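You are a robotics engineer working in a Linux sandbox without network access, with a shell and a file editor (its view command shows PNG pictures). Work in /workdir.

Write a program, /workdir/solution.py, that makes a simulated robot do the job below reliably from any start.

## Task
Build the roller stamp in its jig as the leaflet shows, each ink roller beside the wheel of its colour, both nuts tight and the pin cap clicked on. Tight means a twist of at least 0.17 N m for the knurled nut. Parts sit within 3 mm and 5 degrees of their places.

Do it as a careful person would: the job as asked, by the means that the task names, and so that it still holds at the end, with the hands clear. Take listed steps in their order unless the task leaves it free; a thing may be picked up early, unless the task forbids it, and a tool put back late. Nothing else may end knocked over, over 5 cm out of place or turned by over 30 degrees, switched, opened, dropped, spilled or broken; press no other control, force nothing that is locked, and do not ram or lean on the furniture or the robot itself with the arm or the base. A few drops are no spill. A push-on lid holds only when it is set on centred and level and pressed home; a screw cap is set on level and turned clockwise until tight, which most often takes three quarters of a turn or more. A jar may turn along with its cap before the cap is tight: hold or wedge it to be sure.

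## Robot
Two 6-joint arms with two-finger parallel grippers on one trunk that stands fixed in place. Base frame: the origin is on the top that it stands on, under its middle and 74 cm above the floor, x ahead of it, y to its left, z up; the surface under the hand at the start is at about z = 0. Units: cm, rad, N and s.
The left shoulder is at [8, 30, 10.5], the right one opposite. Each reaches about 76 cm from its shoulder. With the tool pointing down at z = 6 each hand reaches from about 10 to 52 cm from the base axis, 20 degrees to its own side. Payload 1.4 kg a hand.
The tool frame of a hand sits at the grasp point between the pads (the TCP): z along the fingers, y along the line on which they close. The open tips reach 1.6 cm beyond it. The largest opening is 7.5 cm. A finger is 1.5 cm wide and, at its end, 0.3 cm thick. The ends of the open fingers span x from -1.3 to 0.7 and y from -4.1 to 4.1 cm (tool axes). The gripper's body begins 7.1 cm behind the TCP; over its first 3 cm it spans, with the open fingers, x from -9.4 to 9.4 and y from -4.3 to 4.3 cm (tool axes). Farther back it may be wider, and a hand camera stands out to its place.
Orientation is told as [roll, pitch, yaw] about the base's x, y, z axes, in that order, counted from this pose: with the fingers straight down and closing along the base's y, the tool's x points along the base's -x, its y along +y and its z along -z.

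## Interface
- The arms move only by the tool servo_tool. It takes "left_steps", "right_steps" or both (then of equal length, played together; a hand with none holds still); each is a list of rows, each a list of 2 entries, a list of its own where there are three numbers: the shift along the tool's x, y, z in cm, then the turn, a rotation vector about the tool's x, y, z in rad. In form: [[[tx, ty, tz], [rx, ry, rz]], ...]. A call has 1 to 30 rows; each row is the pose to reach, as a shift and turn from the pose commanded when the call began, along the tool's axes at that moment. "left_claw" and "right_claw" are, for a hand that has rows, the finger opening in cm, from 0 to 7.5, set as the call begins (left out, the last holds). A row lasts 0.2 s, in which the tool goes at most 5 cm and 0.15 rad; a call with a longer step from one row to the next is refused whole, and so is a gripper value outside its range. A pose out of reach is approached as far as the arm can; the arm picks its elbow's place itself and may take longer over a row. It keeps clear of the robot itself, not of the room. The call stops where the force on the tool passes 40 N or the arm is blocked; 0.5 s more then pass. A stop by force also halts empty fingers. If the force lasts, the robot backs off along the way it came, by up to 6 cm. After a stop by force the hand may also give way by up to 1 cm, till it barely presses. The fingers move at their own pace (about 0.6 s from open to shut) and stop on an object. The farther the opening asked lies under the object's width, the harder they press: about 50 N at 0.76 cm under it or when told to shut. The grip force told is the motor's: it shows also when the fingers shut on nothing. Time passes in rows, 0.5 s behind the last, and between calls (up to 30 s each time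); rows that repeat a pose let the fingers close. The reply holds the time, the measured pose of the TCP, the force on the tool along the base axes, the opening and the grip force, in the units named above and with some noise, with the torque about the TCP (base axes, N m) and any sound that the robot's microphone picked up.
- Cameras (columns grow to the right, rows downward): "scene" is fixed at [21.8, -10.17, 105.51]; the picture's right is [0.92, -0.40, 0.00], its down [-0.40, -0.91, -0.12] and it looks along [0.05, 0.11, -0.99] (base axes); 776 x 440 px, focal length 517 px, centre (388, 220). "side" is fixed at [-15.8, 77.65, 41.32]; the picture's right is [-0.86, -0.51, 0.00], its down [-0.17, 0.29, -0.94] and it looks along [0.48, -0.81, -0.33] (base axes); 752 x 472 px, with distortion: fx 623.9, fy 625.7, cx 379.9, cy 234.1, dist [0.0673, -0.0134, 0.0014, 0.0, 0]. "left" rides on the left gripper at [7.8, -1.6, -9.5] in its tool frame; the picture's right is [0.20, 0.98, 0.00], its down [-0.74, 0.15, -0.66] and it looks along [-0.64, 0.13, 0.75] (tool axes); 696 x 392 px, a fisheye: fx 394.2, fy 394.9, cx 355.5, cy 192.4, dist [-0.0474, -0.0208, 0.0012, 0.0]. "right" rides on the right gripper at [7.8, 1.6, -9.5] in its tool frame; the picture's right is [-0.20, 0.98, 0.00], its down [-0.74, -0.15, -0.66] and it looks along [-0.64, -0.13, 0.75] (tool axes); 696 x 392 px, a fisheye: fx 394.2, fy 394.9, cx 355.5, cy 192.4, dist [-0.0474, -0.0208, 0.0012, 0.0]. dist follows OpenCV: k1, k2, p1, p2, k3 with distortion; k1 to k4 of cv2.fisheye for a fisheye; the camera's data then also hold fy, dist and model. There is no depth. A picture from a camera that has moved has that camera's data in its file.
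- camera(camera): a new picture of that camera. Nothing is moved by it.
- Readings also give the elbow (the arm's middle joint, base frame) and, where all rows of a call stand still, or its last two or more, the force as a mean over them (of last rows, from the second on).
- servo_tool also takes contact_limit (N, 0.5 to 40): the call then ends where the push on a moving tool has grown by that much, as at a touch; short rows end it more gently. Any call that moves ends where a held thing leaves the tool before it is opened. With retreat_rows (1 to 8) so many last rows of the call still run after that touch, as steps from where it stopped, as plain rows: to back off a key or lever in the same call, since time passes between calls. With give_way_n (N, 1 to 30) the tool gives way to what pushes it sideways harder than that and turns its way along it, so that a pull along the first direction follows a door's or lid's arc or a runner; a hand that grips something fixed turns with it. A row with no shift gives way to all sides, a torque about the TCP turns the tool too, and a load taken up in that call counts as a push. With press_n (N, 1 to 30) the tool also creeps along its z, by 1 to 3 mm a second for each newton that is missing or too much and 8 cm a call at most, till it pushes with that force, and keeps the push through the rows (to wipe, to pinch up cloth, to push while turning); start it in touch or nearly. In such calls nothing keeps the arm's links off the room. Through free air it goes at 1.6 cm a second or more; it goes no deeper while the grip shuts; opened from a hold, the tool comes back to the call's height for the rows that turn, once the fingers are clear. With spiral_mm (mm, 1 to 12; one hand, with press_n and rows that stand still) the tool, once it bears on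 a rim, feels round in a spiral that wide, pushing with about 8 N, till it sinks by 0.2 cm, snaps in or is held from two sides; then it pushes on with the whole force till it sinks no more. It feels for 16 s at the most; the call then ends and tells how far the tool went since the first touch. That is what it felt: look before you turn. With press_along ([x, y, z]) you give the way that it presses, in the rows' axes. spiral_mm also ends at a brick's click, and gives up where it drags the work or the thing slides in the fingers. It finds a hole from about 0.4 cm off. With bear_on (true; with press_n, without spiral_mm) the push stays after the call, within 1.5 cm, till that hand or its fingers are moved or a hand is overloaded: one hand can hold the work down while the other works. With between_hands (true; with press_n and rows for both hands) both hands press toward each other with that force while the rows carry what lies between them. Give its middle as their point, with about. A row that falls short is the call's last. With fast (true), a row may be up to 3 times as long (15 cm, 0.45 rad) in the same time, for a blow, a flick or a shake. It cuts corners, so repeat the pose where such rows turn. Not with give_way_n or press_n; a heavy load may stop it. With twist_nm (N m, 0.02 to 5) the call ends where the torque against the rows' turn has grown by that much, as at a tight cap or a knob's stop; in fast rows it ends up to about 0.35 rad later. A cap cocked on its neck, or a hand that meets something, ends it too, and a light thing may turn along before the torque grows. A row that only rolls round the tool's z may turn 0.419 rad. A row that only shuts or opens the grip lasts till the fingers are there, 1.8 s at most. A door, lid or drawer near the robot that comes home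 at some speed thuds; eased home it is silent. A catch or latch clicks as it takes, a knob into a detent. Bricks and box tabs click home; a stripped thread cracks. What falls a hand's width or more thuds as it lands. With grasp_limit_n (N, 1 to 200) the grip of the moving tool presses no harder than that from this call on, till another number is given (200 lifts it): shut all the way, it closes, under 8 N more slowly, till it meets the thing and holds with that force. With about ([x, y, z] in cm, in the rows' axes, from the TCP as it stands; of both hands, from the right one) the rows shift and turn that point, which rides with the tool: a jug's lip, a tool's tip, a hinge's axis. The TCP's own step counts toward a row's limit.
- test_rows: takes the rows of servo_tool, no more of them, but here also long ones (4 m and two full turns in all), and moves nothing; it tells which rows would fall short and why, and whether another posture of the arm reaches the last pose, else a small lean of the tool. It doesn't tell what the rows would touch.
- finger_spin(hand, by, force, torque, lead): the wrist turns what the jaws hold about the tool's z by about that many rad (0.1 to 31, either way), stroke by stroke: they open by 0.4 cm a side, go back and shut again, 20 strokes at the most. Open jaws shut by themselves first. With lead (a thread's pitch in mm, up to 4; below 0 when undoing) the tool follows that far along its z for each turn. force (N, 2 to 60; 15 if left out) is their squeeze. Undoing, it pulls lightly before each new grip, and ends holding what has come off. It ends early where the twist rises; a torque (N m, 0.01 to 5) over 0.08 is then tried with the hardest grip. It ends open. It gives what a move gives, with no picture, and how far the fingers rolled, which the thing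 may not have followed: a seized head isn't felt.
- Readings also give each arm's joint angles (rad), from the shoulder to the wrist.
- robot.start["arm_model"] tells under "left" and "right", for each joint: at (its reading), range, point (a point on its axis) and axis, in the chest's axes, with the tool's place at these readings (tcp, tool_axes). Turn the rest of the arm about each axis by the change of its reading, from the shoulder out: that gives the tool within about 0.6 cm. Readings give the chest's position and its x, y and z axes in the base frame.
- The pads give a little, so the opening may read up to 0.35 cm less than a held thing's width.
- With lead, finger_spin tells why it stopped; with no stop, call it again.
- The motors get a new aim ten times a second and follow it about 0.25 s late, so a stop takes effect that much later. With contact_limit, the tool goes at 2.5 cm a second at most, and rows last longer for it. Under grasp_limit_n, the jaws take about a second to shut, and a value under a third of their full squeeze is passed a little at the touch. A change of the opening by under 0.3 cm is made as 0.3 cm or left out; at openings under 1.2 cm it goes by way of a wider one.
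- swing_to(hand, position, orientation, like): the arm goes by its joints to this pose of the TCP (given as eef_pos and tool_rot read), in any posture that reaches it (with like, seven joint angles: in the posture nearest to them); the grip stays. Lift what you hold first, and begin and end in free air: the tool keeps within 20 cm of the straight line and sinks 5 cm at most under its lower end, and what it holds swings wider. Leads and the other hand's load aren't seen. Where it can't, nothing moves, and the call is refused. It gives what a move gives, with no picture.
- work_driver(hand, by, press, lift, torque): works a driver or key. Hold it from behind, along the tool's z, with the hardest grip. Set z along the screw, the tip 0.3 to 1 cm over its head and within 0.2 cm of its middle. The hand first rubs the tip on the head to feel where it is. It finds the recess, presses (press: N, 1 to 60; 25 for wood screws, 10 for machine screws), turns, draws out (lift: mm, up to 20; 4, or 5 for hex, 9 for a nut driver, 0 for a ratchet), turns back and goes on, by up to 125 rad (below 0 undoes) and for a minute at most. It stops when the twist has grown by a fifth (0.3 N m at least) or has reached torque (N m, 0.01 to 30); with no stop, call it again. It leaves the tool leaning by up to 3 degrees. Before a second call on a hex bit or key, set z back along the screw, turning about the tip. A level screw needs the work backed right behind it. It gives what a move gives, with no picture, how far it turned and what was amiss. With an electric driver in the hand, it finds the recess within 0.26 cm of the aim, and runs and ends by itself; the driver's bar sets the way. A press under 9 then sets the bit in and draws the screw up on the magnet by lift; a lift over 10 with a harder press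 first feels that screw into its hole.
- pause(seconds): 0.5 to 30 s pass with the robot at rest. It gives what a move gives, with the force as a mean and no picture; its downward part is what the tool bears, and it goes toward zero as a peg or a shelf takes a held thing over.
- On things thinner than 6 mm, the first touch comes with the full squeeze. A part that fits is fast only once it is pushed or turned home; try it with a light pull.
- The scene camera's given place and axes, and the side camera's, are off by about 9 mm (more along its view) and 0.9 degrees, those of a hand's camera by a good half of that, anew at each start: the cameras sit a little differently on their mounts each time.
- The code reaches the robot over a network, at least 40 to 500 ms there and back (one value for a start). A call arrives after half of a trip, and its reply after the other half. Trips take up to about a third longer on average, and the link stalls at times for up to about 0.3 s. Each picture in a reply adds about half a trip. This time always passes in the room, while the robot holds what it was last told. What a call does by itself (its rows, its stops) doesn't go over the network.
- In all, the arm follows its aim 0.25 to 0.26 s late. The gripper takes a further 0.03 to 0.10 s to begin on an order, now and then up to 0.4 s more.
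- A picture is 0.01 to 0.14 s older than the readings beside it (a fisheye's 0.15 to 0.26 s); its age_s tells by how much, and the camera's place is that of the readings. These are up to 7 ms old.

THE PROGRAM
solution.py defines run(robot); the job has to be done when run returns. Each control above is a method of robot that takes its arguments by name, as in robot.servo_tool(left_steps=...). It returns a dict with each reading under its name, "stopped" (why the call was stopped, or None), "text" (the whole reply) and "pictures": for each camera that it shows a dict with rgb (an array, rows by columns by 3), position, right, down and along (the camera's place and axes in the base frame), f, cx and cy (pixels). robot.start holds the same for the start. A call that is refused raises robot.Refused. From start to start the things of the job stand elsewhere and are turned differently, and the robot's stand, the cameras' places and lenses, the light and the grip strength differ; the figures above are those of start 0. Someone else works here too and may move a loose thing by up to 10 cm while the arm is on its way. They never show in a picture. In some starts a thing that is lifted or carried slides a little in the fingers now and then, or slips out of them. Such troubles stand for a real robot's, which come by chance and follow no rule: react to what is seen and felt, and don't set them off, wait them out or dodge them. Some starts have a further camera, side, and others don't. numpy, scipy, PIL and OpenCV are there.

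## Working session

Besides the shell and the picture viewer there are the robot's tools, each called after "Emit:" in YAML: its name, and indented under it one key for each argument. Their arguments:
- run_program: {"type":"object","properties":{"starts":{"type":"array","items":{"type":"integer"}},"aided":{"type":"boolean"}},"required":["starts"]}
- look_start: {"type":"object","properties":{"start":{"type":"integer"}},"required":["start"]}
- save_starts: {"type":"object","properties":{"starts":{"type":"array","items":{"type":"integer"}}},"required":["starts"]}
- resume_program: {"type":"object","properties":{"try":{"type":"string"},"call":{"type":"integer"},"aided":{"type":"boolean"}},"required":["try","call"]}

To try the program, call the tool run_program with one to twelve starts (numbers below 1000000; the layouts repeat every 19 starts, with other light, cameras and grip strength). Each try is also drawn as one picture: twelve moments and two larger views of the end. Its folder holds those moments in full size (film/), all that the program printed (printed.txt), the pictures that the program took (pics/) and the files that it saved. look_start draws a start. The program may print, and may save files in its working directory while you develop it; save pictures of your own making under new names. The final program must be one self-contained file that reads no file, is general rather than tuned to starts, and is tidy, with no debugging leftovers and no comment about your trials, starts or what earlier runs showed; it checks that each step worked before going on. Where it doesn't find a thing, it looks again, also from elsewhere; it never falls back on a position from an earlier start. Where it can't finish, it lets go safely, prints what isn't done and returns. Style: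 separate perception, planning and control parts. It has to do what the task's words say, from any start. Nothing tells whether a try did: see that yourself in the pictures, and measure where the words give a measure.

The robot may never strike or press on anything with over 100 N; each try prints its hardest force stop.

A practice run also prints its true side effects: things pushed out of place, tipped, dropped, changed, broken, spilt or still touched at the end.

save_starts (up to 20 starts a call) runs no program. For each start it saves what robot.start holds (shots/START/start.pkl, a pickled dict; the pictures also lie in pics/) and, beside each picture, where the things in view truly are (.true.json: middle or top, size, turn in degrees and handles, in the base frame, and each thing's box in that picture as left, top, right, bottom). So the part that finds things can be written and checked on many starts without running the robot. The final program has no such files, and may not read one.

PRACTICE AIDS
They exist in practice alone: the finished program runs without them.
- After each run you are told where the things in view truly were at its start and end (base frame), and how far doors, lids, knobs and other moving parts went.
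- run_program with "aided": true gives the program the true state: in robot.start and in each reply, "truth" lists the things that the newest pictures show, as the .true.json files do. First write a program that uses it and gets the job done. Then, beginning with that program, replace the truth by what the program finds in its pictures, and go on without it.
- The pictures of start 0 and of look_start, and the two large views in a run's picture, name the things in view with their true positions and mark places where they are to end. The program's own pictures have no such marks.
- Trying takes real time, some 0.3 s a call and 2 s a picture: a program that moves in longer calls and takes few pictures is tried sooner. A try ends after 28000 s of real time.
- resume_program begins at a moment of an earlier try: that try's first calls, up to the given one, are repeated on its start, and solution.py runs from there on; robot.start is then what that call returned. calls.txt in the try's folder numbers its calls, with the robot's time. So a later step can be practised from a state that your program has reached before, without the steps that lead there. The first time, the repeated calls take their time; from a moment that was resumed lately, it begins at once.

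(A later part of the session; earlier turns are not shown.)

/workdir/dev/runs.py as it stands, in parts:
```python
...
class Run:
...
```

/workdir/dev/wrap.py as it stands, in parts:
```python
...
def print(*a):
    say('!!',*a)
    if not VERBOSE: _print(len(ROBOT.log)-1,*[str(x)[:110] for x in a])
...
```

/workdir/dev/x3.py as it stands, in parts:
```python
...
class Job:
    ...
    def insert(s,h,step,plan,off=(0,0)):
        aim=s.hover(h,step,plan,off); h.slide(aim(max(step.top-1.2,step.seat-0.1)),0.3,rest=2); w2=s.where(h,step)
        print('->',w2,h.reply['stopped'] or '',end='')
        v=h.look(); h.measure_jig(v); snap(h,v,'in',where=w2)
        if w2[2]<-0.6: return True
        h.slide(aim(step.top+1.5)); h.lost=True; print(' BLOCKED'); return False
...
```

```bash
cd /workdir && cat > dev/lines.sh <<'E'
grep -vE "NEW|near" /workdir/runs/$1*/lines.txt | sed -n "/== $2 /,/== ${3:-99} /p" | cut -c1-130 | tr -s ' ' | awk '/nudge/{printf "%s ",$4; next}{print}'
E
sh dev/lines.sh 023 19
```

```text
 0 0 == 19 mounting the nut
 3 1216 take nut right tilt 0.32 yaw 0.35 [ 42.79 -18.37] score 0.93 cost 5.02
 6 1223 part 0.69/104 x2 0 
 9 1226 part 0.70/115 x2 0 
 12 1231 slide take err [0.06 0.09 0.16] z 2.14
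 15 1235 slide take err [0.16 0.02 0.09] z 5.07
 16 1235 load 0.72/87 x2 1 
 16 1235 held shift [ 0.12 -0.02 0.05] turn [ 0. -0. -0.] w 2.33
 19 1242 load 0.73/104 x2 0 
 19 1242 held shift [-0. -0. -0.01] turn [ 0. -0.01 -0. ] w 2.33
 19 1242 jig 0.59/372 x2 3 LOW
 23 1247 hover [-0.02 -0. 0.27] beside (0, 0, 0) release 0.00
 24 1248 slide thread err [-0.17 -0.15 0.14] z 14.12
 28 1256 slide mount err [0.06 0.07 0.16] z 15.61
 29 1256 jig 0.81/279 x2 8 
 29 1256 height 0.66
 30 1258 presence 0.66
 30 1258 == 20 tightening the nut
 34 1268 jig 0.67/526 x2 7 
 34 1268 height 0.60
 37 1273 slide straddle err [0.09 0.08 0.21] z 13.84
0.09 0.13 0.12 0.13 0.10 0.09 0.29 0.34 0.35 0.37 0.32 0.26 0.25 0.13  111 1472 STOP stopped in row 21 (right hand): the held thing left the tool; the commanded pose is now the measured one
 111 1472 !! tightening the nut: stopped in row 21 (right hand): the held thing left the tool; the commanded pose is now the meas
 113 1478 heard thud
 115 1484 == 20 tightening the nut
 118 1491 jig 0.21/562 x2 0 LOW
 118 1491 !! tightening the nut: the stamp does not show as it should
 120 1498 == 20 tightening the nut
 123 1504 jig 0.21/538 x2 1 LOW
 123 1504 !! tightening the nut: the stamp does not show as it should
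 125 1511 == 20 tightening the nut
 128 1518 jig 0.21/545 x2 1 LOW
 128 1518 !! tightening the nut: the stamp does not show as it should
 130 1525 == 20 tightening the nut
 133 1532 jig 0.20/567 x2 1 LOW
 133 1532 !! tightening the nut: the stamp does not show as it should
 135 1538 == 20 tightening the nut
 138 1545 jig 0.23/505 x2 1 LOW
 138 1545 !! tightening the nut: the stamp does not show as it should
 140 1552 == 20 tightening the nut
 143 1559 jig 0.21/548 x2 1 LOW
 143 1559 !! tightening the nut: the stamp does not show as it should
 145 1566 == 20 tightening the nut
 148 1572 jig 0.22/537 x2 1 LOW
 148 1572 !! tightening the nut: the stamp does not show as it should
 150 1579 == 20 tightening the nut
 153 1586 jig 0.21/557 x2 1 LOW
 153 1586 !! tightening the nut: the stamp does not show as it should
 155 1593 == 20 tightening the nut
 158 1600 jig 0.21/545 x2 1 LOW
 158 1600 !! tightening the nut: the stamp does not show as it should
 160 1607 !! Not done: tightening the nut, mounting the pin cap, clicking on the pin cap
```

```bash
cd /workdir && python - <<'E'
import sys; sys.path.insert(0,'dev')
from runs import *
R=Run('023_start3')
for k in list(range(36,48))+list(range(84,113)):
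    n,a,r=R.log[k]; s='right'
    if n=='servo_tool': print(k,len(a[s+'_steps']),a.get(s+'_claw'),a.get('grasp_limit_n') or '',r[s+'_eef_pos'],r[s+'_tool_rot'],'T',r[s+'_torque'][2],'F',r[s+'_force'],r[s+'_width'],r[s+'_grip_force'])
E
```

```text
36 4 None  [33.75, -2.26, 15.99] [-0.072, -0.373, 2.011] T 0.09 F [5.4, 1.9, 2.4] 4.19 0.0
37 6 None  [34.06, -1.99, 14.56] [-0.096, -0.373, 2.035] T -0.07 F [5.6, 4.7, 3.5] 4.19 0.1
38 4 None  [34.17, -2.22, 14.46] [-0.084, -0.38, 1.953] T 0.09 F [4.4, 4.3, 3.1] 4.19 0.1
39 1 0.0 10 [34.14, -2.28, 14.47] [-0.082, -0.38, 1.944] T 0.03 F [2.9, 4.4, 0.8] 2.39 10.3
40 22 None  [32.9, -2.05, 14.1] [0.042, -0.302, -0.459] T 0.11 F [-3.5, -6.1, 0.8] 2.36 10.0
41 1 3.5999999999999996  [32.96, -1.96, 14.23] [0.047, -0.302, -0.473] T 0.09 F [-3.1, -5.1, -3.2] 3.56 0.0
42 23 None  [34.36, -2.13, 14.27] [-0.077, -0.379, 2.014] T -0.09 F [-6.8, -3.5, -3.2] 3.56 0.1
43 1 0.0 10 [34.16, -2.23, 14.27] [-0.065, -0.379, 2.016] T -0.05 F [-4.3, -3.0, 0.4] 2.33 10.8
44 23 None  [32.88, -1.99, 14.08] [0.038, -0.297, -0.457] T 0.1 F [-2.9, -5.6, -0.3] 2.33 10.3
45 1 3.5999999999999996  [32.91, -1.95, 14.09] [0.04, -0.3, -0.469] T 0.09 F [-1.9, -3.2, -1.6] 3.63 0.1
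46 23 None  [34.2, -2.14, 14.26] [-0.082, -0.377, 2.014] T -0.1 F [-6.2, -3.1, -3.9] 3.63 0.0
47 1 0.0 10 [34.03, -2.21, 14.25] [-0.07, -0.378, 2.018] T -0.06 F [-6.0, -3.6, 0.4] 2.33 9.5
84 4 None  [33.98, -2.16, 14.36] [-0.075, -0.377, 1.96] T 0.13 F [4.6, 3.0, 1.4] 2.26 52.7
85 1 0.0 10 [33.97, -2.16, 14.36] [-0.075, -0.375, 1.955] T 0.13 F [4.1, 2.2, 1.0] 2.33 13.2
86 21 None  [32.79, -1.97, 14.0] [0.042, -0.3, -0.455] T 0.1 F [-3.0, -5.3, 0.8] 2.33 12.4
87 1 3.5999999999999996  [32.81, -1.97, 14.02] [0.044, -0.3, -0.464] T 0.03 F [-4.0, -5.1, -2.7] 3.6 0.1
88 23 None  [34.31, -2.24, 14.25] [-0.082, -0.377, 2.018] T -0.06 F [-5.2, -3.2, -3.7] 3.6 0.1
89 1 0.0 50 [34.19, -2.31, 14.23] [-0.077, -0.376, 2.023] T -0.07 F [-6.2, -3.4, 0.2] 2.29 53.0
90 4 None  [34.02, -2.19, 14.41] [-0.08, -0.381, 1.956] T 0.1 F [5.2, 3.6, 2.3] 2.29 53.1
91 1 0.0 10 [34.01, -2.2, 14.39] [-0.08, -0.381, 1.956] T 0.03 F [4.5, 2.4, 1.2] 2.33 12.9
92 21 None  [32.8, -1.99, 14.08] [0.042, -0.295, -0.456] T 0.13 F [-3.4, -4.8, -0.5] 2.33 12.5
93 1 3.5999999999999996  [32.91, -2.04, 14.1] [0.044, -0.302, -0.468] T 0.08 F [-2.8, -5.5, -3.5] 3.63 0.1
94 23 None  [34.21, -2.2, 14.28] [-0.082, -0.377, 2.016] T -0.08 F [-5.7, -3.9, -3.8] 3.63 0.0
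95 1 0.0 50 [34.13, -2.26, 14.25] [-0.077, -0.375, 2.021] T -0.05 F [-7.1, -3.8, 0.4] 2.29 53.7
96 4 None  [33.92, -2.13, 14.42] [-0.078, -0.377, 1.96] T 0.09 F [6.6, 3.5, 2.6] 2.29 52.7
97 1 0.0 10 [33.92, -2.13, 14.4] [-0.079, -0.375, 1.955] T 0.08 F [4.2, 2.6, 0.8] 2.36 13.1
98 21 None  [33.37, -2.31, 14.1] [0.042, -0.323, -0.459] T 0.08 F [-3.4, -7.4, 0.5] 2.33 7.2
99 1 3.5999999999999996  [33.29, -2.02, 14.13] [0.045, -0.323, -0.47] T 0.11 F [-4.0, -6.3, -3.0] 3.6 0.1
100 23 None  [34.4, -2.14, 14.33] [-0.082, -0.379, 2.012] T -0.07 F [-4.7, -2.5, -1.3] 3.6 0.1
101 1 0.0 50 [34.26, -2.27, 14.27] [-0.075, -0.377, 2.018] T -0.1 F [-5.3, -2.6, -0.1] 2.33 53.1
102 4 None  [33.86, -2.15, 14.42] [-0.082, -0.377, 1.978] T 0.29 F [6.1, 2.9, 3.0] 2.33 53.6
103 3 None  [33.88, -2.16, 14.42] [-0.077, -0.375, 1.946] T 0.34 F [6.4, 2.2, 3.3] 2.33 53.4
104 4 None  [34.03, -2.37, 14.41] [-0.077, -0.379, 1.915] T 0.35 F [2.7, 2.6, 1.9] 2.33 52.8
105 3 None  [34.01, -2.37, 14.42] [-0.072, -0.38, 1.883] T 0.37 F [5.5, 2.8, 1.7] 2.33 53.5
106 3 None  [33.99, -2.4, 14.41] [-0.063, -0.382, 1.845] T 0.32 F [5.1, 4.9, 2.9] 2.33 53.1
107 4 None  [33.69, -2.2, 14.41] [-0.064, -0.379, 1.819] T 0.26 F [5.0, 2.1, 2.1] 2.33 52.8
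108 4 None  [33.87, -2.38, 14.43] [-0.058, -0.382, 1.777] T 0.25 F [5.4, 4.6, 3.4] 2.29 52.7
109 3 None  [33.87, -2.36, 14.44] [-0.053, -0.386, 1.738] T 0.13 F [4.1, 3.6, 3.4] 2.29 53.0
110 1 0.0 10 [33.84, -2.38, 14.42] [-0.058, -0.391, 1.728] T 0.06 F [1.0, 1.9, 0.5] 2.33 13.1
111 21 None  [33.44, -2.75, 14.28] [0.028, -0.339, -0.475] T 0.0 F [0.4, -0.6, 0.6] 0.0 7.9
112 1 3.0  [33.52, -2.81, 14.3] [0.028, -0.342, -0.477] T -0.01 F [-1.8, -3.0, -1.0] 3.01 0.0
```

```bash
cd /workdir && wc -l src/*.py && cat src/65_hand.py
```

```text
   14 src/00_header.py
  187 src/10_geometry.py
   74 src/15_solids.py
  190 src/20_things.py
  179 src/30_edges.py
  232 src/35_finding.py
  146 src/40_calibration.py
   78 src/45_table.py
  281 src/50_planning.py
  104 src/60_control.py
  340 src/65_hand.py
  156 src/70_job.py
 1981 total
# ======================================================================================
# Control: what a hand does with the parts
# ======================================================================================

class Hand(Arm):
    """An arm that knows the table: it travels round things, lands exactly and measures what it sees."""

    STIFFNESS = np.array([60.0, 60.0, 60.0, 40.0, 10.0, 10.0])
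    FULL_GRIP, FIRM_GRIP, LIGHT_GRIP = 200, 50, 10
    TIGHT = 0.32

    # Where to aim beside a rod, in turn, while a part doesn't go on: x, y and (for the plate) yaw.
    SEARCH = ((0, 0, 0), (0, 0, 0), (0.13, 0, 0), (-0.13, 0, 0), (0, 0.13, 0.012), (0, -0.13, -0.012))

    def __init__(self, robot, side, table):
        super().__init__(robot, side, table.calibration)
        self.table = table
        self.mount_views = 0
        self.shape = self.held = self.origin = None
        self.way_out = None
        self.on_rod = False

    # ---- Moving ----

    def joints_for(self, tool):
        return self.kinematics.solve(tool)[0]

    def travel(self, joints, width=None):
        spheres = hand_spheres(self.side, round(max(self.width, width or 0.0), 1))
        if self.shape:
            spheres = np.vstack([spheres, load_spheres(self.shape, self.held)])
        self.follow(route(self.kinematics, self.joints, joints, spheres, self.table.obstacles(self.side)), width, rest=0)

    def fold(self):
        """Goes to the parking place without knowing the table: up, in, and round at that height."""
        raised = self.joints + [0, -0.35, 0, 0, 0, 0]
        corners = [self.joints, raised, np.r_[raised[0], PARKED[1:]], PARKED]
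        self.follow(joint_path(corners))
        self.anchor()

    def park(self):
        if np.abs(self.joints - PARKED).max() > 0.1:
            self.travel(PARKED)
            self.anchor()

    def slide(self, tool, pace=0.8, rest=1):
        """Goes straight to a pose, by `pace` cm a row."""
        shift = (self.tool - tool)[:3, 3]
        shares = np.linspace(1, 0, int(np.linalg.norm(shift) / pace) + 2)[1:]
        self.follow(self.joints_for(np.array([shifted(tool, shift * share) for share in shares])), rest=rest)

    def land(self, tool, width=None):
        """Comes down to a pose with every joint already moving the way that it goes on from there."""
        joints = self.joints_for(tool)
        onward = joints - self.joints_for(shifted(tool, UP * 0.8))
        way = np.where(np.abs(onward) > 0.002, np.sign(onward), 1.0)
        start = joints - way * np.maximum(np.abs(onward), 0.012)
        if np.abs(start - self.joints).max() > 0.06:
            self.travel(start, width)
        else:
            self.follow([start], width, rest=0)
        self.follow(np.linspace(start, joints, 3)[1:])
        if np.linalg.norm((self.tool - tool)[:3, 3]) > 1.2:
            raise Mishap(f"something holds up the {self.side} hand")
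        self.command = self.command + 0.6 * np.clip(self.joints - joints, -0.01, 0.01)

    def rise(self):
        """Goes back up from between the things that it has reached into."""
        way_out, self.way_out = self.way_out, None
        if way_out is not None:
            self.slide(way_out, 1.2, rest=0)

    # ---- Looking ----

    def look(self):
        view = super().look()
        if self.mount_views < 4 and self.shape is None and self.way_out is None:
            self.mount_views += self.calibration.learn_mount(view)
        return view

    def own_solids(self, view):
        """The fingers, and what they hold, in the base frame as a picture of this hand has them."""
        solids = finger_solids(self.width) + (moved(self.shape.solids, self.held) if self.shape else [])
        return moved(solids, view.pose @ inverse(self.calibration.mount(self.side)), False)

    def beside_jig(self, view):
        """What may hide the jig or show behind it, in the camera's axes."""
        return moved(self.own_solids(view) + self.table.fixtures() + self.table.hulls(), inverse(view.pose))

    def measure_jig(self, view, step=None):
        """Whether the stamp shows as it should; with a step, the height of that part is measured too."""
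        return self.calibration.learn_jig(view, self.table.stamp(step), self.beside_jig(view), step)

    def measure_part(self, view, part, least=0.55):
        """The part in its exact place; None if its outline doesn't show where it's expected."""
        around = self.own_solids(view) + self.table.structures() + self.table.hulls([part])
        exact = self.calibration.learn_part(view, part, moved(around, inverse(view.pose)), least)
        if exact is None:
            return None
        self.table.replace(part, part := part._replace(pose=exact))
        return part

    def measure_load(self, view):
        """Finds how the load sits in the fingers, and that it still does."""
        if not self.holds():
            raise Mishap(f"the {self.shape.name} is not in the fingers")
        mount = self.calibration.mount(self.side)
        around = moved(self.table.structures() + self.table.hulls(), inverse(view.pose))
        held, support = fit_load(view, self.shape, self.held, mount, moved(finger_solids(self.width), inverse(mount)) + around)
        if support < 0.4:
            raise Mishap(f"the {self.shape.name} does not sit in the fingers as it should")
        self.held = held

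    def holds(self):
        return self.shape is not None and -0.45 < self.width - 2 * self.shape.radius < 0.25

    def judge(self, view, step):
        """Whether a picture shows the step's part on its rod; None if it can't tell."""
        solids = moved(step.shape.mounted, self.calibration.frame() @ pose((0, step.y, step.rest)))
        gain = presence(view, solids, self.own_solids(view) + self.table.structures() + self.table.hulls())
        return None if gain is None or abs(gain) < 0.1 else bool(gain > 0)

    # ---- Taking parts and setting them down ----

    def confirm(self, part):
        """The part as a close look finds it."""
        view = self.look()
        seen = self.table.survey(view, self.own_solids(view))
        near = [other for other in self.table.parts(part.shape) if apart(other.pose, part.pose) < 2.0]
        best = max(near, key=self.table.credit, default=part)
        exact = self.measure_part(view, best, 0.55 if part.shape is PLATE or any(best is other for other in seen) else 0.72)
        if exact is None:
            self.table.doubted.append(part)
            raise Mishap(f"the {part.shape.name} is not where it was seen")
        return exact

    def take(self, pick):
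        shape, clear, tried = pick.part.shape, headroom(pick.part.shape), list(self.table.tried)
        self.table.tried.append(pick)
        self.land(plan_first_look(self.kinematics, pick, self.table.obstacles(self.side)), pick.opening)
        part = self.confirm(pick.part)
        picks = plan_picks(self.kinematics, self.side, pick.tilt, part, self.table.obstacles(self.side, [part]), tried)
        if not picks:
            raise Mishap(f"there is no room to take the {shape.name}")
        self.table.tried[-1] = pick = min(picks, key=lambda other: other.cost + 5 * abs(wrap(other.yaw - pick.yaw)))
        self.land(shifted(grasp(part, pick.tilt, pick.yaw), UP * (clear + 0.6)), pick.opening)
        part = self.measure_part(self.look(), part) or part
        tool = grasp(part, pick.tilt, pick.yaw)
        if apart(tool, self.tool) > 0.08:
            self.land(shifted(tool, UP * (clear + 0.6)))
        self.way_out = shifted(tool, UP * (clear + 1.4))
        self.slide(tool, 0.5, rest=2)
        short = (self.tool - tool)[2, 3]
        if short > 0.5:
            raise Mishap(f"the fingers met something beside the {shape.name}")
        if short > 0.12:
            self.send([self.aim(self.joints_for(shifted(tool, -UP * 0.6 * short)), self.way)] * 2)
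        self.grip(0.0, grasp_limit_n=self.FULL_GRIP)
        self.shape, self.held = shape, inverse(self.tool) @ part.pose
        self.held[1, 3] = 0.0
        if not self.holds():
            self.release()
            raise Mishap(f"the fingers did not close on the {shape.name}")
        self.table.replace(part)
        self.table.taken += 1
        self.origin = pick._replace(part=part)
        self.slide(shifted(tool, UP * 3.0), 1.0)
        self.way_out = None
        self.measure_load(self.look())

    def release(self):
        self.grip(2 * self.shape.radius + 0.8)
        self.shape, self.on_rod = None, False

    def set_down(self, way):
        """Stands the load on the table, as the reverse of a pick."""
        axes = grasp(way.part, way.tilt, way.yaw)[:3, :3] @ self.held[:3, :3]
        tool = flat_pose(*way.part.pose[:2, 3], heading(axes), way.part.pose[2, 3]) @ inverse(self.held)
        self.land(shifted(tool, UP * 3.0))
        self.way_out = shifted(tool, UP * (headroom(self.shape) + 1.5))
        self.slide(tool, 0.5, rest=2)
        self.release()
        self.table.loose.append(way.part)
        self.rise()

    def withdraw(self):
        """Lets go of what it holds where that is safe, and parks."""
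        if self.holds() and not self.on_rod:
            self.rise()
            self.set_down(self.origin)
        if self.shape or self.width < 1.0:
            self.grip(max(self.width + 0.8, 3.0))
        self.shape, self.on_rod = None, False
        self.rise()
        self.park()

    # ---- Working at the rods ----

    def over(self, step, yaw, height, beside=(0, 0, 0), held=None):
        """The tool's pose for a part at a height on its rod."""
        x, y, turn = beside
        return self.calibration.frame() @ flat_pose(x, step.y + y, yaw + turn, height) @ inverse(self.held if held is None else held)

    def load_offset(self, step):
        """Where the load is, from the top of its rod."""
        return apply(inverse(self.calibration.frame()), (self.tool @ self.held)[:3, 3]) - [0, step.y, step.top]

    def choose_place(self, step):
        places = plan_places(self.kinematics, self.side, inverse(self.held), step, self.calibration.frame(),
                             self.table.obstacles(self.side))
        if not places:
            raise Mishap(f"the {step.shape.name} can't be brought to its rod in this grasp")
        return places[0]

    def hover(self, step, place, beside):
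        """Brings the load just over its rod, as exactly as the camera tells."""
        for aside in (beside, (-0.7, 0.7, 0), (-0.7, -0.7, 0)):
            self.land(self.over(step, place.yaw, step.top + 1.0 + 0.2 * step.shape.height, aside))
            view = self.look()
            self.measure_load(view)
            if self.measure_jig(view):
                break
        else:
            raise Mishap("the stamp does not show as it should")
        for _ in range(3):
            self.land(self.over(step, place.yaw, step.top + 0.4, beside))
            if np.linalg.norm(self.load_offset(step)[:2] - beside[:2]) < 0.07:
                break

    def thread(self, step):
        """Brings the load onto its rod, and returns the way that it's placed."""
        place = self.choose_place(step)
        depth = 0.3 if step.shape is NUT else min(1.2, step.top - step.seat + 0.1)
        for beside in self.SEARCH:
            self.hover(step, place, beside)
            self.way_out = self.over(step, place.yaw, step.top + 1.5)
            self.slide(self.over(step, place.yaw, step.top - depth, beside), 0.3, rest=2)
            self.calibration.expect_frame_moved()
            if step.shape is NUT or self.load_offset(step)[2] < -0.5 * depth:
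                self.on_rod = True
                return place
            self.rise()
        raise Mishap(f"the {step.shape.name} does not go onto its rod")

    def mount(self, step):
        """Puts the load on its rod and lets go; tells whether a picture shows it there (None: unsure)."""
        place = self.thread(step)
        if step.shape is NUT:
            self.grip(0.0, grasp_limit_n=self.LIGHT_GRIP)
            self.turn(step, place.yaw, place.yaw - place.sweep, step.top - 0.3)
            place = place._replace(yaw=place.yaw - place.sweep)
        elif step.shape is not CAP:
            self.slide(self.over(step, place.yaw, place.release + 0.05), 0.7, rest=2)
        self.way_out = self.over(step, place.yaw, step.top + 1.5)
        self.release()
        self.slide(shifted(self.tool, UP * 1.5), 1.0)
        view = self.look()
        self.measure_jig(view, step)
        self.rise()
        return self.judge(view, step)

    def turn(self, step, start, end, height, rest=1):
        """Swings the tool round a rod."""
        yaws = np.linspace(start, end, int(abs(end - start) / 0.12) + 2)[1:]
        self.follow(self.joints_for(np.array([self.over(step, yaw, height) for yaw in yaws])), rest=rest)

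    def straddle(self, step, tilt, margin):
        """Brings the open fingers round a part that is on its rod."""
        self.held = inverse(hold(step.shape, tilt, 0.0))
        place = self.choose_place(step)
        self.land(self.over(step, place.yaw, step.top + 1.5), 2 * (step.shape.radius + margin))
        if not self.measure_jig(self.look(), step):
            raise Mishap("the stamp does not show as it should")
        self.land(self.over(step, place.yaw, step.top + 1.2))
        self.way_out = self.over(step, place.yaw, step.top + 1.5)
        self.slide(self.over(step, place.yaw, step.seat + 0.05), 0.5)
        return place

    def nudge(self, step, yaw, by):
        """Turns clockwise by a little and returns the torque against that (N m)."""
        self.turn(step, yaw, yaw - by, step.seat + 0.05, rest=2)
        return self.reply[f"{self.side}_torque"][2]

    def pinch(self, shape, force):
        self.grip(0.0, grasp_limit_n=force)
        if abs(self.width - 2 * shape.radius) > 0.45:
            raise Mishap(f"the {shape.name} is not on its rod")

    def wrench(self, step, place, friction):
        """Turns a nut with a firm grip for as long as it resists; returns the yaw reached and the twist."""
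        self.pinch(NUT, self.FIRM_GRIP)
        yaw, twist = place.yaw - 0.06, self.nudge(step, place.yaw, 0.06) - friction
        while 0.1 < twist < self.TIGHT and yaw - 0.03 > place.yaw - place.sweep:
            yaw, twist = yaw - 0.03, self.nudge(step, yaw, 0.03) - friction
        return yaw, twist

    def tighten(self, step, tilt):
        """Runs a nut down stroke by stroke with a light grip, which also rights it if it sits cocked;
        near its seat, each stroke begins with a firm try."""
        place, height = self.straddle(step, tilt, 0.9), step.seat + 0.05
        low, opening = place.yaw - place.sweep, 2 * NUT.radius + 1.2
        loose = max(self.calibration.part_height() - step.seat - 0.25, 0.0) * 2 * np.pi / THREAD_PITCH
        friction = self.nudge(step, place.yaw, 0.06)
        yaw = place.yaw - 0.06
        for turned in np.arange(0, 60, place.sweep):
            if turned:
                self.turn(step, yaw, yaw := place.yaw, height)
            if turned > loose:
                yaw, twist = self.wrench(step, place, friction)
                if twist >= self.TIGHT:
                    break
            self.pinch(NUT, self.LIGHT_GRIP)
            self.turn(step, yaw, yaw := low, height)
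            self.grip(opening)
        else:
            raise Mishap("the nut does not get tight")
        self.turn(step, yaw, yaw + 0.03, height)
        self.grip(opening)
        self.rise()
        self.calibration.expect_frame_moved()
        if self.measure_jig(self.look(), step) and self.calibration.part_height() > step.seat + 0.3:
            raise Mishap("the nut has stuck above the side plate")

    def click(self, step, tilt):
        """Pushes the cap straight down, harder and harder, until it's heard to snap."""
        self.straddle(step, tilt, 0.4)
        self.pinch(CAP, self.FULL_GRIP)
        base, heard = self.command, ""
        lever = jacobian(lambda joints: (self.kinematics.forward(joints) @ self.held)[2, 3] / 100, self.joints)
        for force in range(6, 34, 3):
            pushing = base - lever * force / self.STIFFNESS
            self.send([*np.linspace(self.command, pushing, 3)[1:], pushing, pushing])
            heard = self.reply.get("heard") or ""
            if "snap" in heard:
                break
        self.send(np.linspace(self.command, base, 6)[1:])
        self.grip(2 * CAP.radius + 0.8)
        self.rise()
        if "snap" not in heard:
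            raise Mishap("the pin cap does not click on")
```

```bash
cd /workdir && cat src/60_control.py src/70_job.py
```

```text
# ======================================================================================
# Control: one arm
# ======================================================================================

class Mishap(Exception):
    """Something didn't go as it should."""


class Arm:
    """Leads an arm along paths of true joint angles, with its friction and play allowed for."""

    FRICTION = np.array([8.0, 9.0, 20.0, 20.5, 17.5, 18.0]) / 1000
    DROOP = np.array([0.0, -3.5, -2.5, 0.0, 0.0, 0.0]) / 1000
    PLAY = np.array([3.0, 1.2, 0.0, 1.0, 1.0, 3.3]) / 1000

    def __init__(self, robot, side, calibration):
        self.robot, self.side, self.calibration = robot, side, calibration
        self.nominal = calibration.nominal[side]
        self.way = np.zeros(6)
        self.read(robot.start)
        self.command = self.reading.copy()

    def call(self, control, **arguments):
        try:
            return getattr(self.robot, control)(**arguments)
        except self.robot.Refused as refusal:
            raise Mishap(f"the {self.side} arm refused a move: {refusal}") from refusal

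    def read(self, reply):
        axes = Rotation.from_euler("xyz", reply[f"{self.side}_tool_rot"]).as_matrix() @ TOOL_DOWN
        self.reading = self.nominal.solve(pose(reply[f"{self.side}_eef_pos"], axes))[0]
        self.width = reply[f"{self.side}_width"]
        self.reply = reply

    @property
    def kinematics(self):
        return self.calibration.kinematics(self.side)

    @property
    def joints(self):
        return self.reading - self.PLAY * self.way + self.calibration.offsets(self.side, self.reading)

    @property
    def tool(self):
        return self.kinematics.forward(self.joints)

    def aim(self, joints, way):
        """The command that brings the joints to these angles, moving the given way."""
        friction = self.FRICTION + np.eye(6)[1] * 0.0226 * abs(self.nominal.loads(joints)[1] + 0.03)
        reading = joints - self.calibration.offsets(self.side, joints - self.joints + self.reading)
        return np.clip(reading + way * (friction + self.PLAY) + self.DROOP, *self.nominal.limits.T)

    def follow(self, path, width=None, rest=1):
        """Goes through rows of joint angles; a joint that turns round is first wound up for it."""
        commands, last, way = [], self.joints, self.way
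        for joints in path:
            turned = np.where(np.abs(joints - last) > 0.0012, np.sign(joints - last), way)
            if not commands and (turned != way).any():
                commands.append(np.where(turned != way, self.aim(last, turned), self.command))
            way, last = turned, np.where(np.abs(joints - last) > 0.0012, joints, last)
            commands.append(self.aim(joints, way))
        self.way = way
        self.send(commands + commands[-1:] * rest, width)

    def send(self, commands, width=None, **options):
        """Sends joint commands as rows of tool poses."""
        rows, last = [], self.command
        for command in commands:
            step = pose_step(self.nominal.forward(last), self.nominal.forward(command))
            count = int(max(np.linalg.norm(step[:3]) / 4.5, np.linalg.norm(step[3:]) / 0.135)) + 1
            rows += list(np.linspace(last, command, count + 1)[1:])
            last = command
        for first in range(0, len(rows), 30):
            origin = self.nominal.forward(self.command)
            steps = [pose_step(origin, self.nominal.forward(row)).reshape(2, 3).tolist() for row in rows[first:first + 30]]
            claw = {} if width is None else {f"{self.side}_claw": float(np.clip(width, 0, 7.5))}
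            self.read(self.call("servo_tool", **{f"{self.side}_steps": steps}, **claw, **options))
            self.command = rows[first:first + 30][-1]
            if self.reply["stopped"]:
                self.command = self.reading.copy()
                raise Mishap(self.reply["stopped"])
            if f"{self.side} hand out of reach" in self.reply["text"]:
                self.command = self.reading.copy()
                self.anchor()
                raise Mishap(f"the {self.side} hand can't get where it should")

    def anchor(self):
        """Commands an absolute pose, so that the rows' starting point is known."""
        self.command = np.clip(self.command, *(self.nominal.limits + [0.02, -0.02]).T)
        target = self.nominal.forward(self.command)
        angles = Rotation.from_matrix(target[:3, :3] @ TOOL_DOWN).as_euler("xyz")
        self.read(self.call("swing_to", hand=self.side, position=target[:3, 3].tolist(), orientation=angles.tolist(),
                            like=np.insert(self.command, 2, 0.0).tolist()))

    def grip(self, width, **options):
        self.send([self.command], width, **options)

    def look(self):
        view = View(self.robot.camera(camera=self.side)["pictures"][self.side])
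        told = self.nominal.solve(view.camera.told @ inverse(camera_mount(self.side)))[0]
        view.side, view.width, view.joints = self.side, self.width, told - self.PLAY * self.way
        self.reading = told
        self.calibration.place(view)
        return view
# ======================================================================================
# The job
# ======================================================================================

class Job:
    """Goes through the leaflet's steps; after a mishap it withdraws, looks again and tries anew."""

    TRIES = 10

    def __init__(self, robot):
        self.robot = robot
        self.calibration = Calibration(robot.start)
        self.table = Table(self.calibration)
        self.hands = {side: Hand(robot, side, self.table) for side in SIDES}
        self.scene_pose = None
        self.unsure = False

    def use(self, side=None):
        """Parks the other hand, or both."""
        for hand in self.hands.values():
            if hand.side != side:
                hand.park()
        return self.hands.get(side)

    def arm_solids(self):
        return [solid for hand in self.hands.values() for solid in arm_solids(hand.kinematics, hand.joints)]

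    def scene_view(self):
        self.use()
        view = View(self.robot.camera(camera="scene")["pictures"]["scene"])
        view.pose = view.pose if self.scene_pose is None else self.scene_pose
        return view

    def hand_views(self, plan):
        """Each hand with its pictures from the tool poses that plan(hand) gives."""
        for hand in self.hands.values():
            for tool in plan(hand):
                self.use(hand.side).land(tool, 7.5)
                yield hand, hand.look()

    def lookouts(self):
        return self.hand_views(lambda hand: plan_lookouts(hand.kinematics, hand.side, self.table.obstacles(hand.side)))

    def jig_views(self):
        return self.hand_views(lambda hand: plan_jig_views(hand.kinematics, hand.side, self.calibration.jig(),
                                                           self.table.obstacles(hand.side)))

    def get_bearings(self):
        """Finds the jig, and measures the hands and all cameras against it."""
        for hand in self.hands.values():
            hand.fold()
        scene = self.scene_view()
        views = chain([scene], (view for _, view in self.lookouts()))
        rough = next((jig for jig in map(find_jig, views) if jig is not None), None)
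        if rough is None:
            raise Mishap("the jig is nowhere to be seen")
        self.calibration.expect_jig(rough)
        self.map_table(scene)
        measured = 0
        for hand, view in self.jig_views():
            measured += hand.measure_jig(view)
            if measured == 2:
                self.calibration.orient_jig(view, hand.beside_jig(view))
        if measured < 2:
            raise Mishap("the jig can't be measured")
        self.scene_pose = scene.pose = fit_camera(scene, moved(BOARD + FRAME, self.calibration.frame()))
        self.use()
        self.map_table(scene)

    def map_table(self, scene):
        self.table.leaflet, self.table.bars, self.table.loose = find_leaflet(scene, self.calibration.jig()), None, []
        self.table.survey(scene, self.arm_solids())

    def look_for(self, shapes):
        """Looks round the table with the hands until parts of these shapes are found."""
        if set(shapes) & set(self.table.missing()):
            for hand, view in self.lookouts():
                self.table.survey(view, hand.own_solids(view))
                if not set(shapes) & set(self.table.missing()):
                    break

    def is_mounted(self, step):
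        for hand, view in self.jig_views():
            hand.measure_jig(view)
            verdict = hand.judge(view, step)
            if verdict is not None:
                return verdict
        return None

    def fetch(self, step):
        """The hand that has taken the step's part, in a grasp with which it can mount it."""
        for _ in range(3):
            scene = self.scene_view()
            self.table.survey(scene, self.arm_solids())
            self.look_for([step.shape])
            pick, way = Planner(self.table, step).choose(plan_spots(self.table, scene, step.shape))
            if pick is None:
                break
            hand = self.use(pick.side)
            hand.take(pick)
            if way is None:
                return hand
            hand.set_down(way)
        raise Mishap(f"no {step.shape.name} can be taken to its rod")

    def mount(self, step):
        if not (self.unsure and self.is_mounted(step)):
            self.unsure = False
            hand = self.fetch(step)
            self.unsure = True
            if not hand.mount(step) and self.is_mounted(step) is False:
                raise Mishap(f"the {step.shape.name} is not in its place")
        self.unsure = False
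        self.table.built.append(step)

    def tighten(self, step):
        side, tilt = Planner(self.table, step).regrasp()
        self.use(side).tighten(step, tilt)

    def click(self, step):
        side, tilt = Planner(self.table, step).regrasp()
        self.use(side).click(step, tilt)

    def tasks(self):
        """What there is to do, each with its name."""
        tasks = [("finding the jig", self.get_bearings)]
        for step in STEPS:
            tasks.append((f"mounting the {step.shape.name}", partial(self.mount, step)))
            if step.shape is NUT:
                tasks.append(("tightening the nut", partial(self.tighten, step)))
        return tasks + [("clicking on the pin cap", partial(self.click, STEPS[-1]))]

    def withdraw(self):
        """Whether both hands got clear and empty."""
        return all([self.attempt(f"withdrawing the {hand.side} hand", hand.withdraw, lambda: True) for hand in self.hands.values()])

    def attempt(self, name, task, recover):
        """Whether a task gets done, with a recovery after each mishap."""
        for _ in range(self.TRIES):
            try:
                task()
                return True
            except Mishap as mishap:
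                print(f"{name}: {mishap}")
                if not recover():
                    break
        return False


def run(robot):
    job = Job(robot)
    tasks = job.tasks()
    while tasks and job.attempt(*tasks[0], job.withdraw):
        del tasks[0]
    job.withdraw()
    print("Not done: " + ", ".join(name for name, _ in tasks) if tasks else "The stamp is built.")
```

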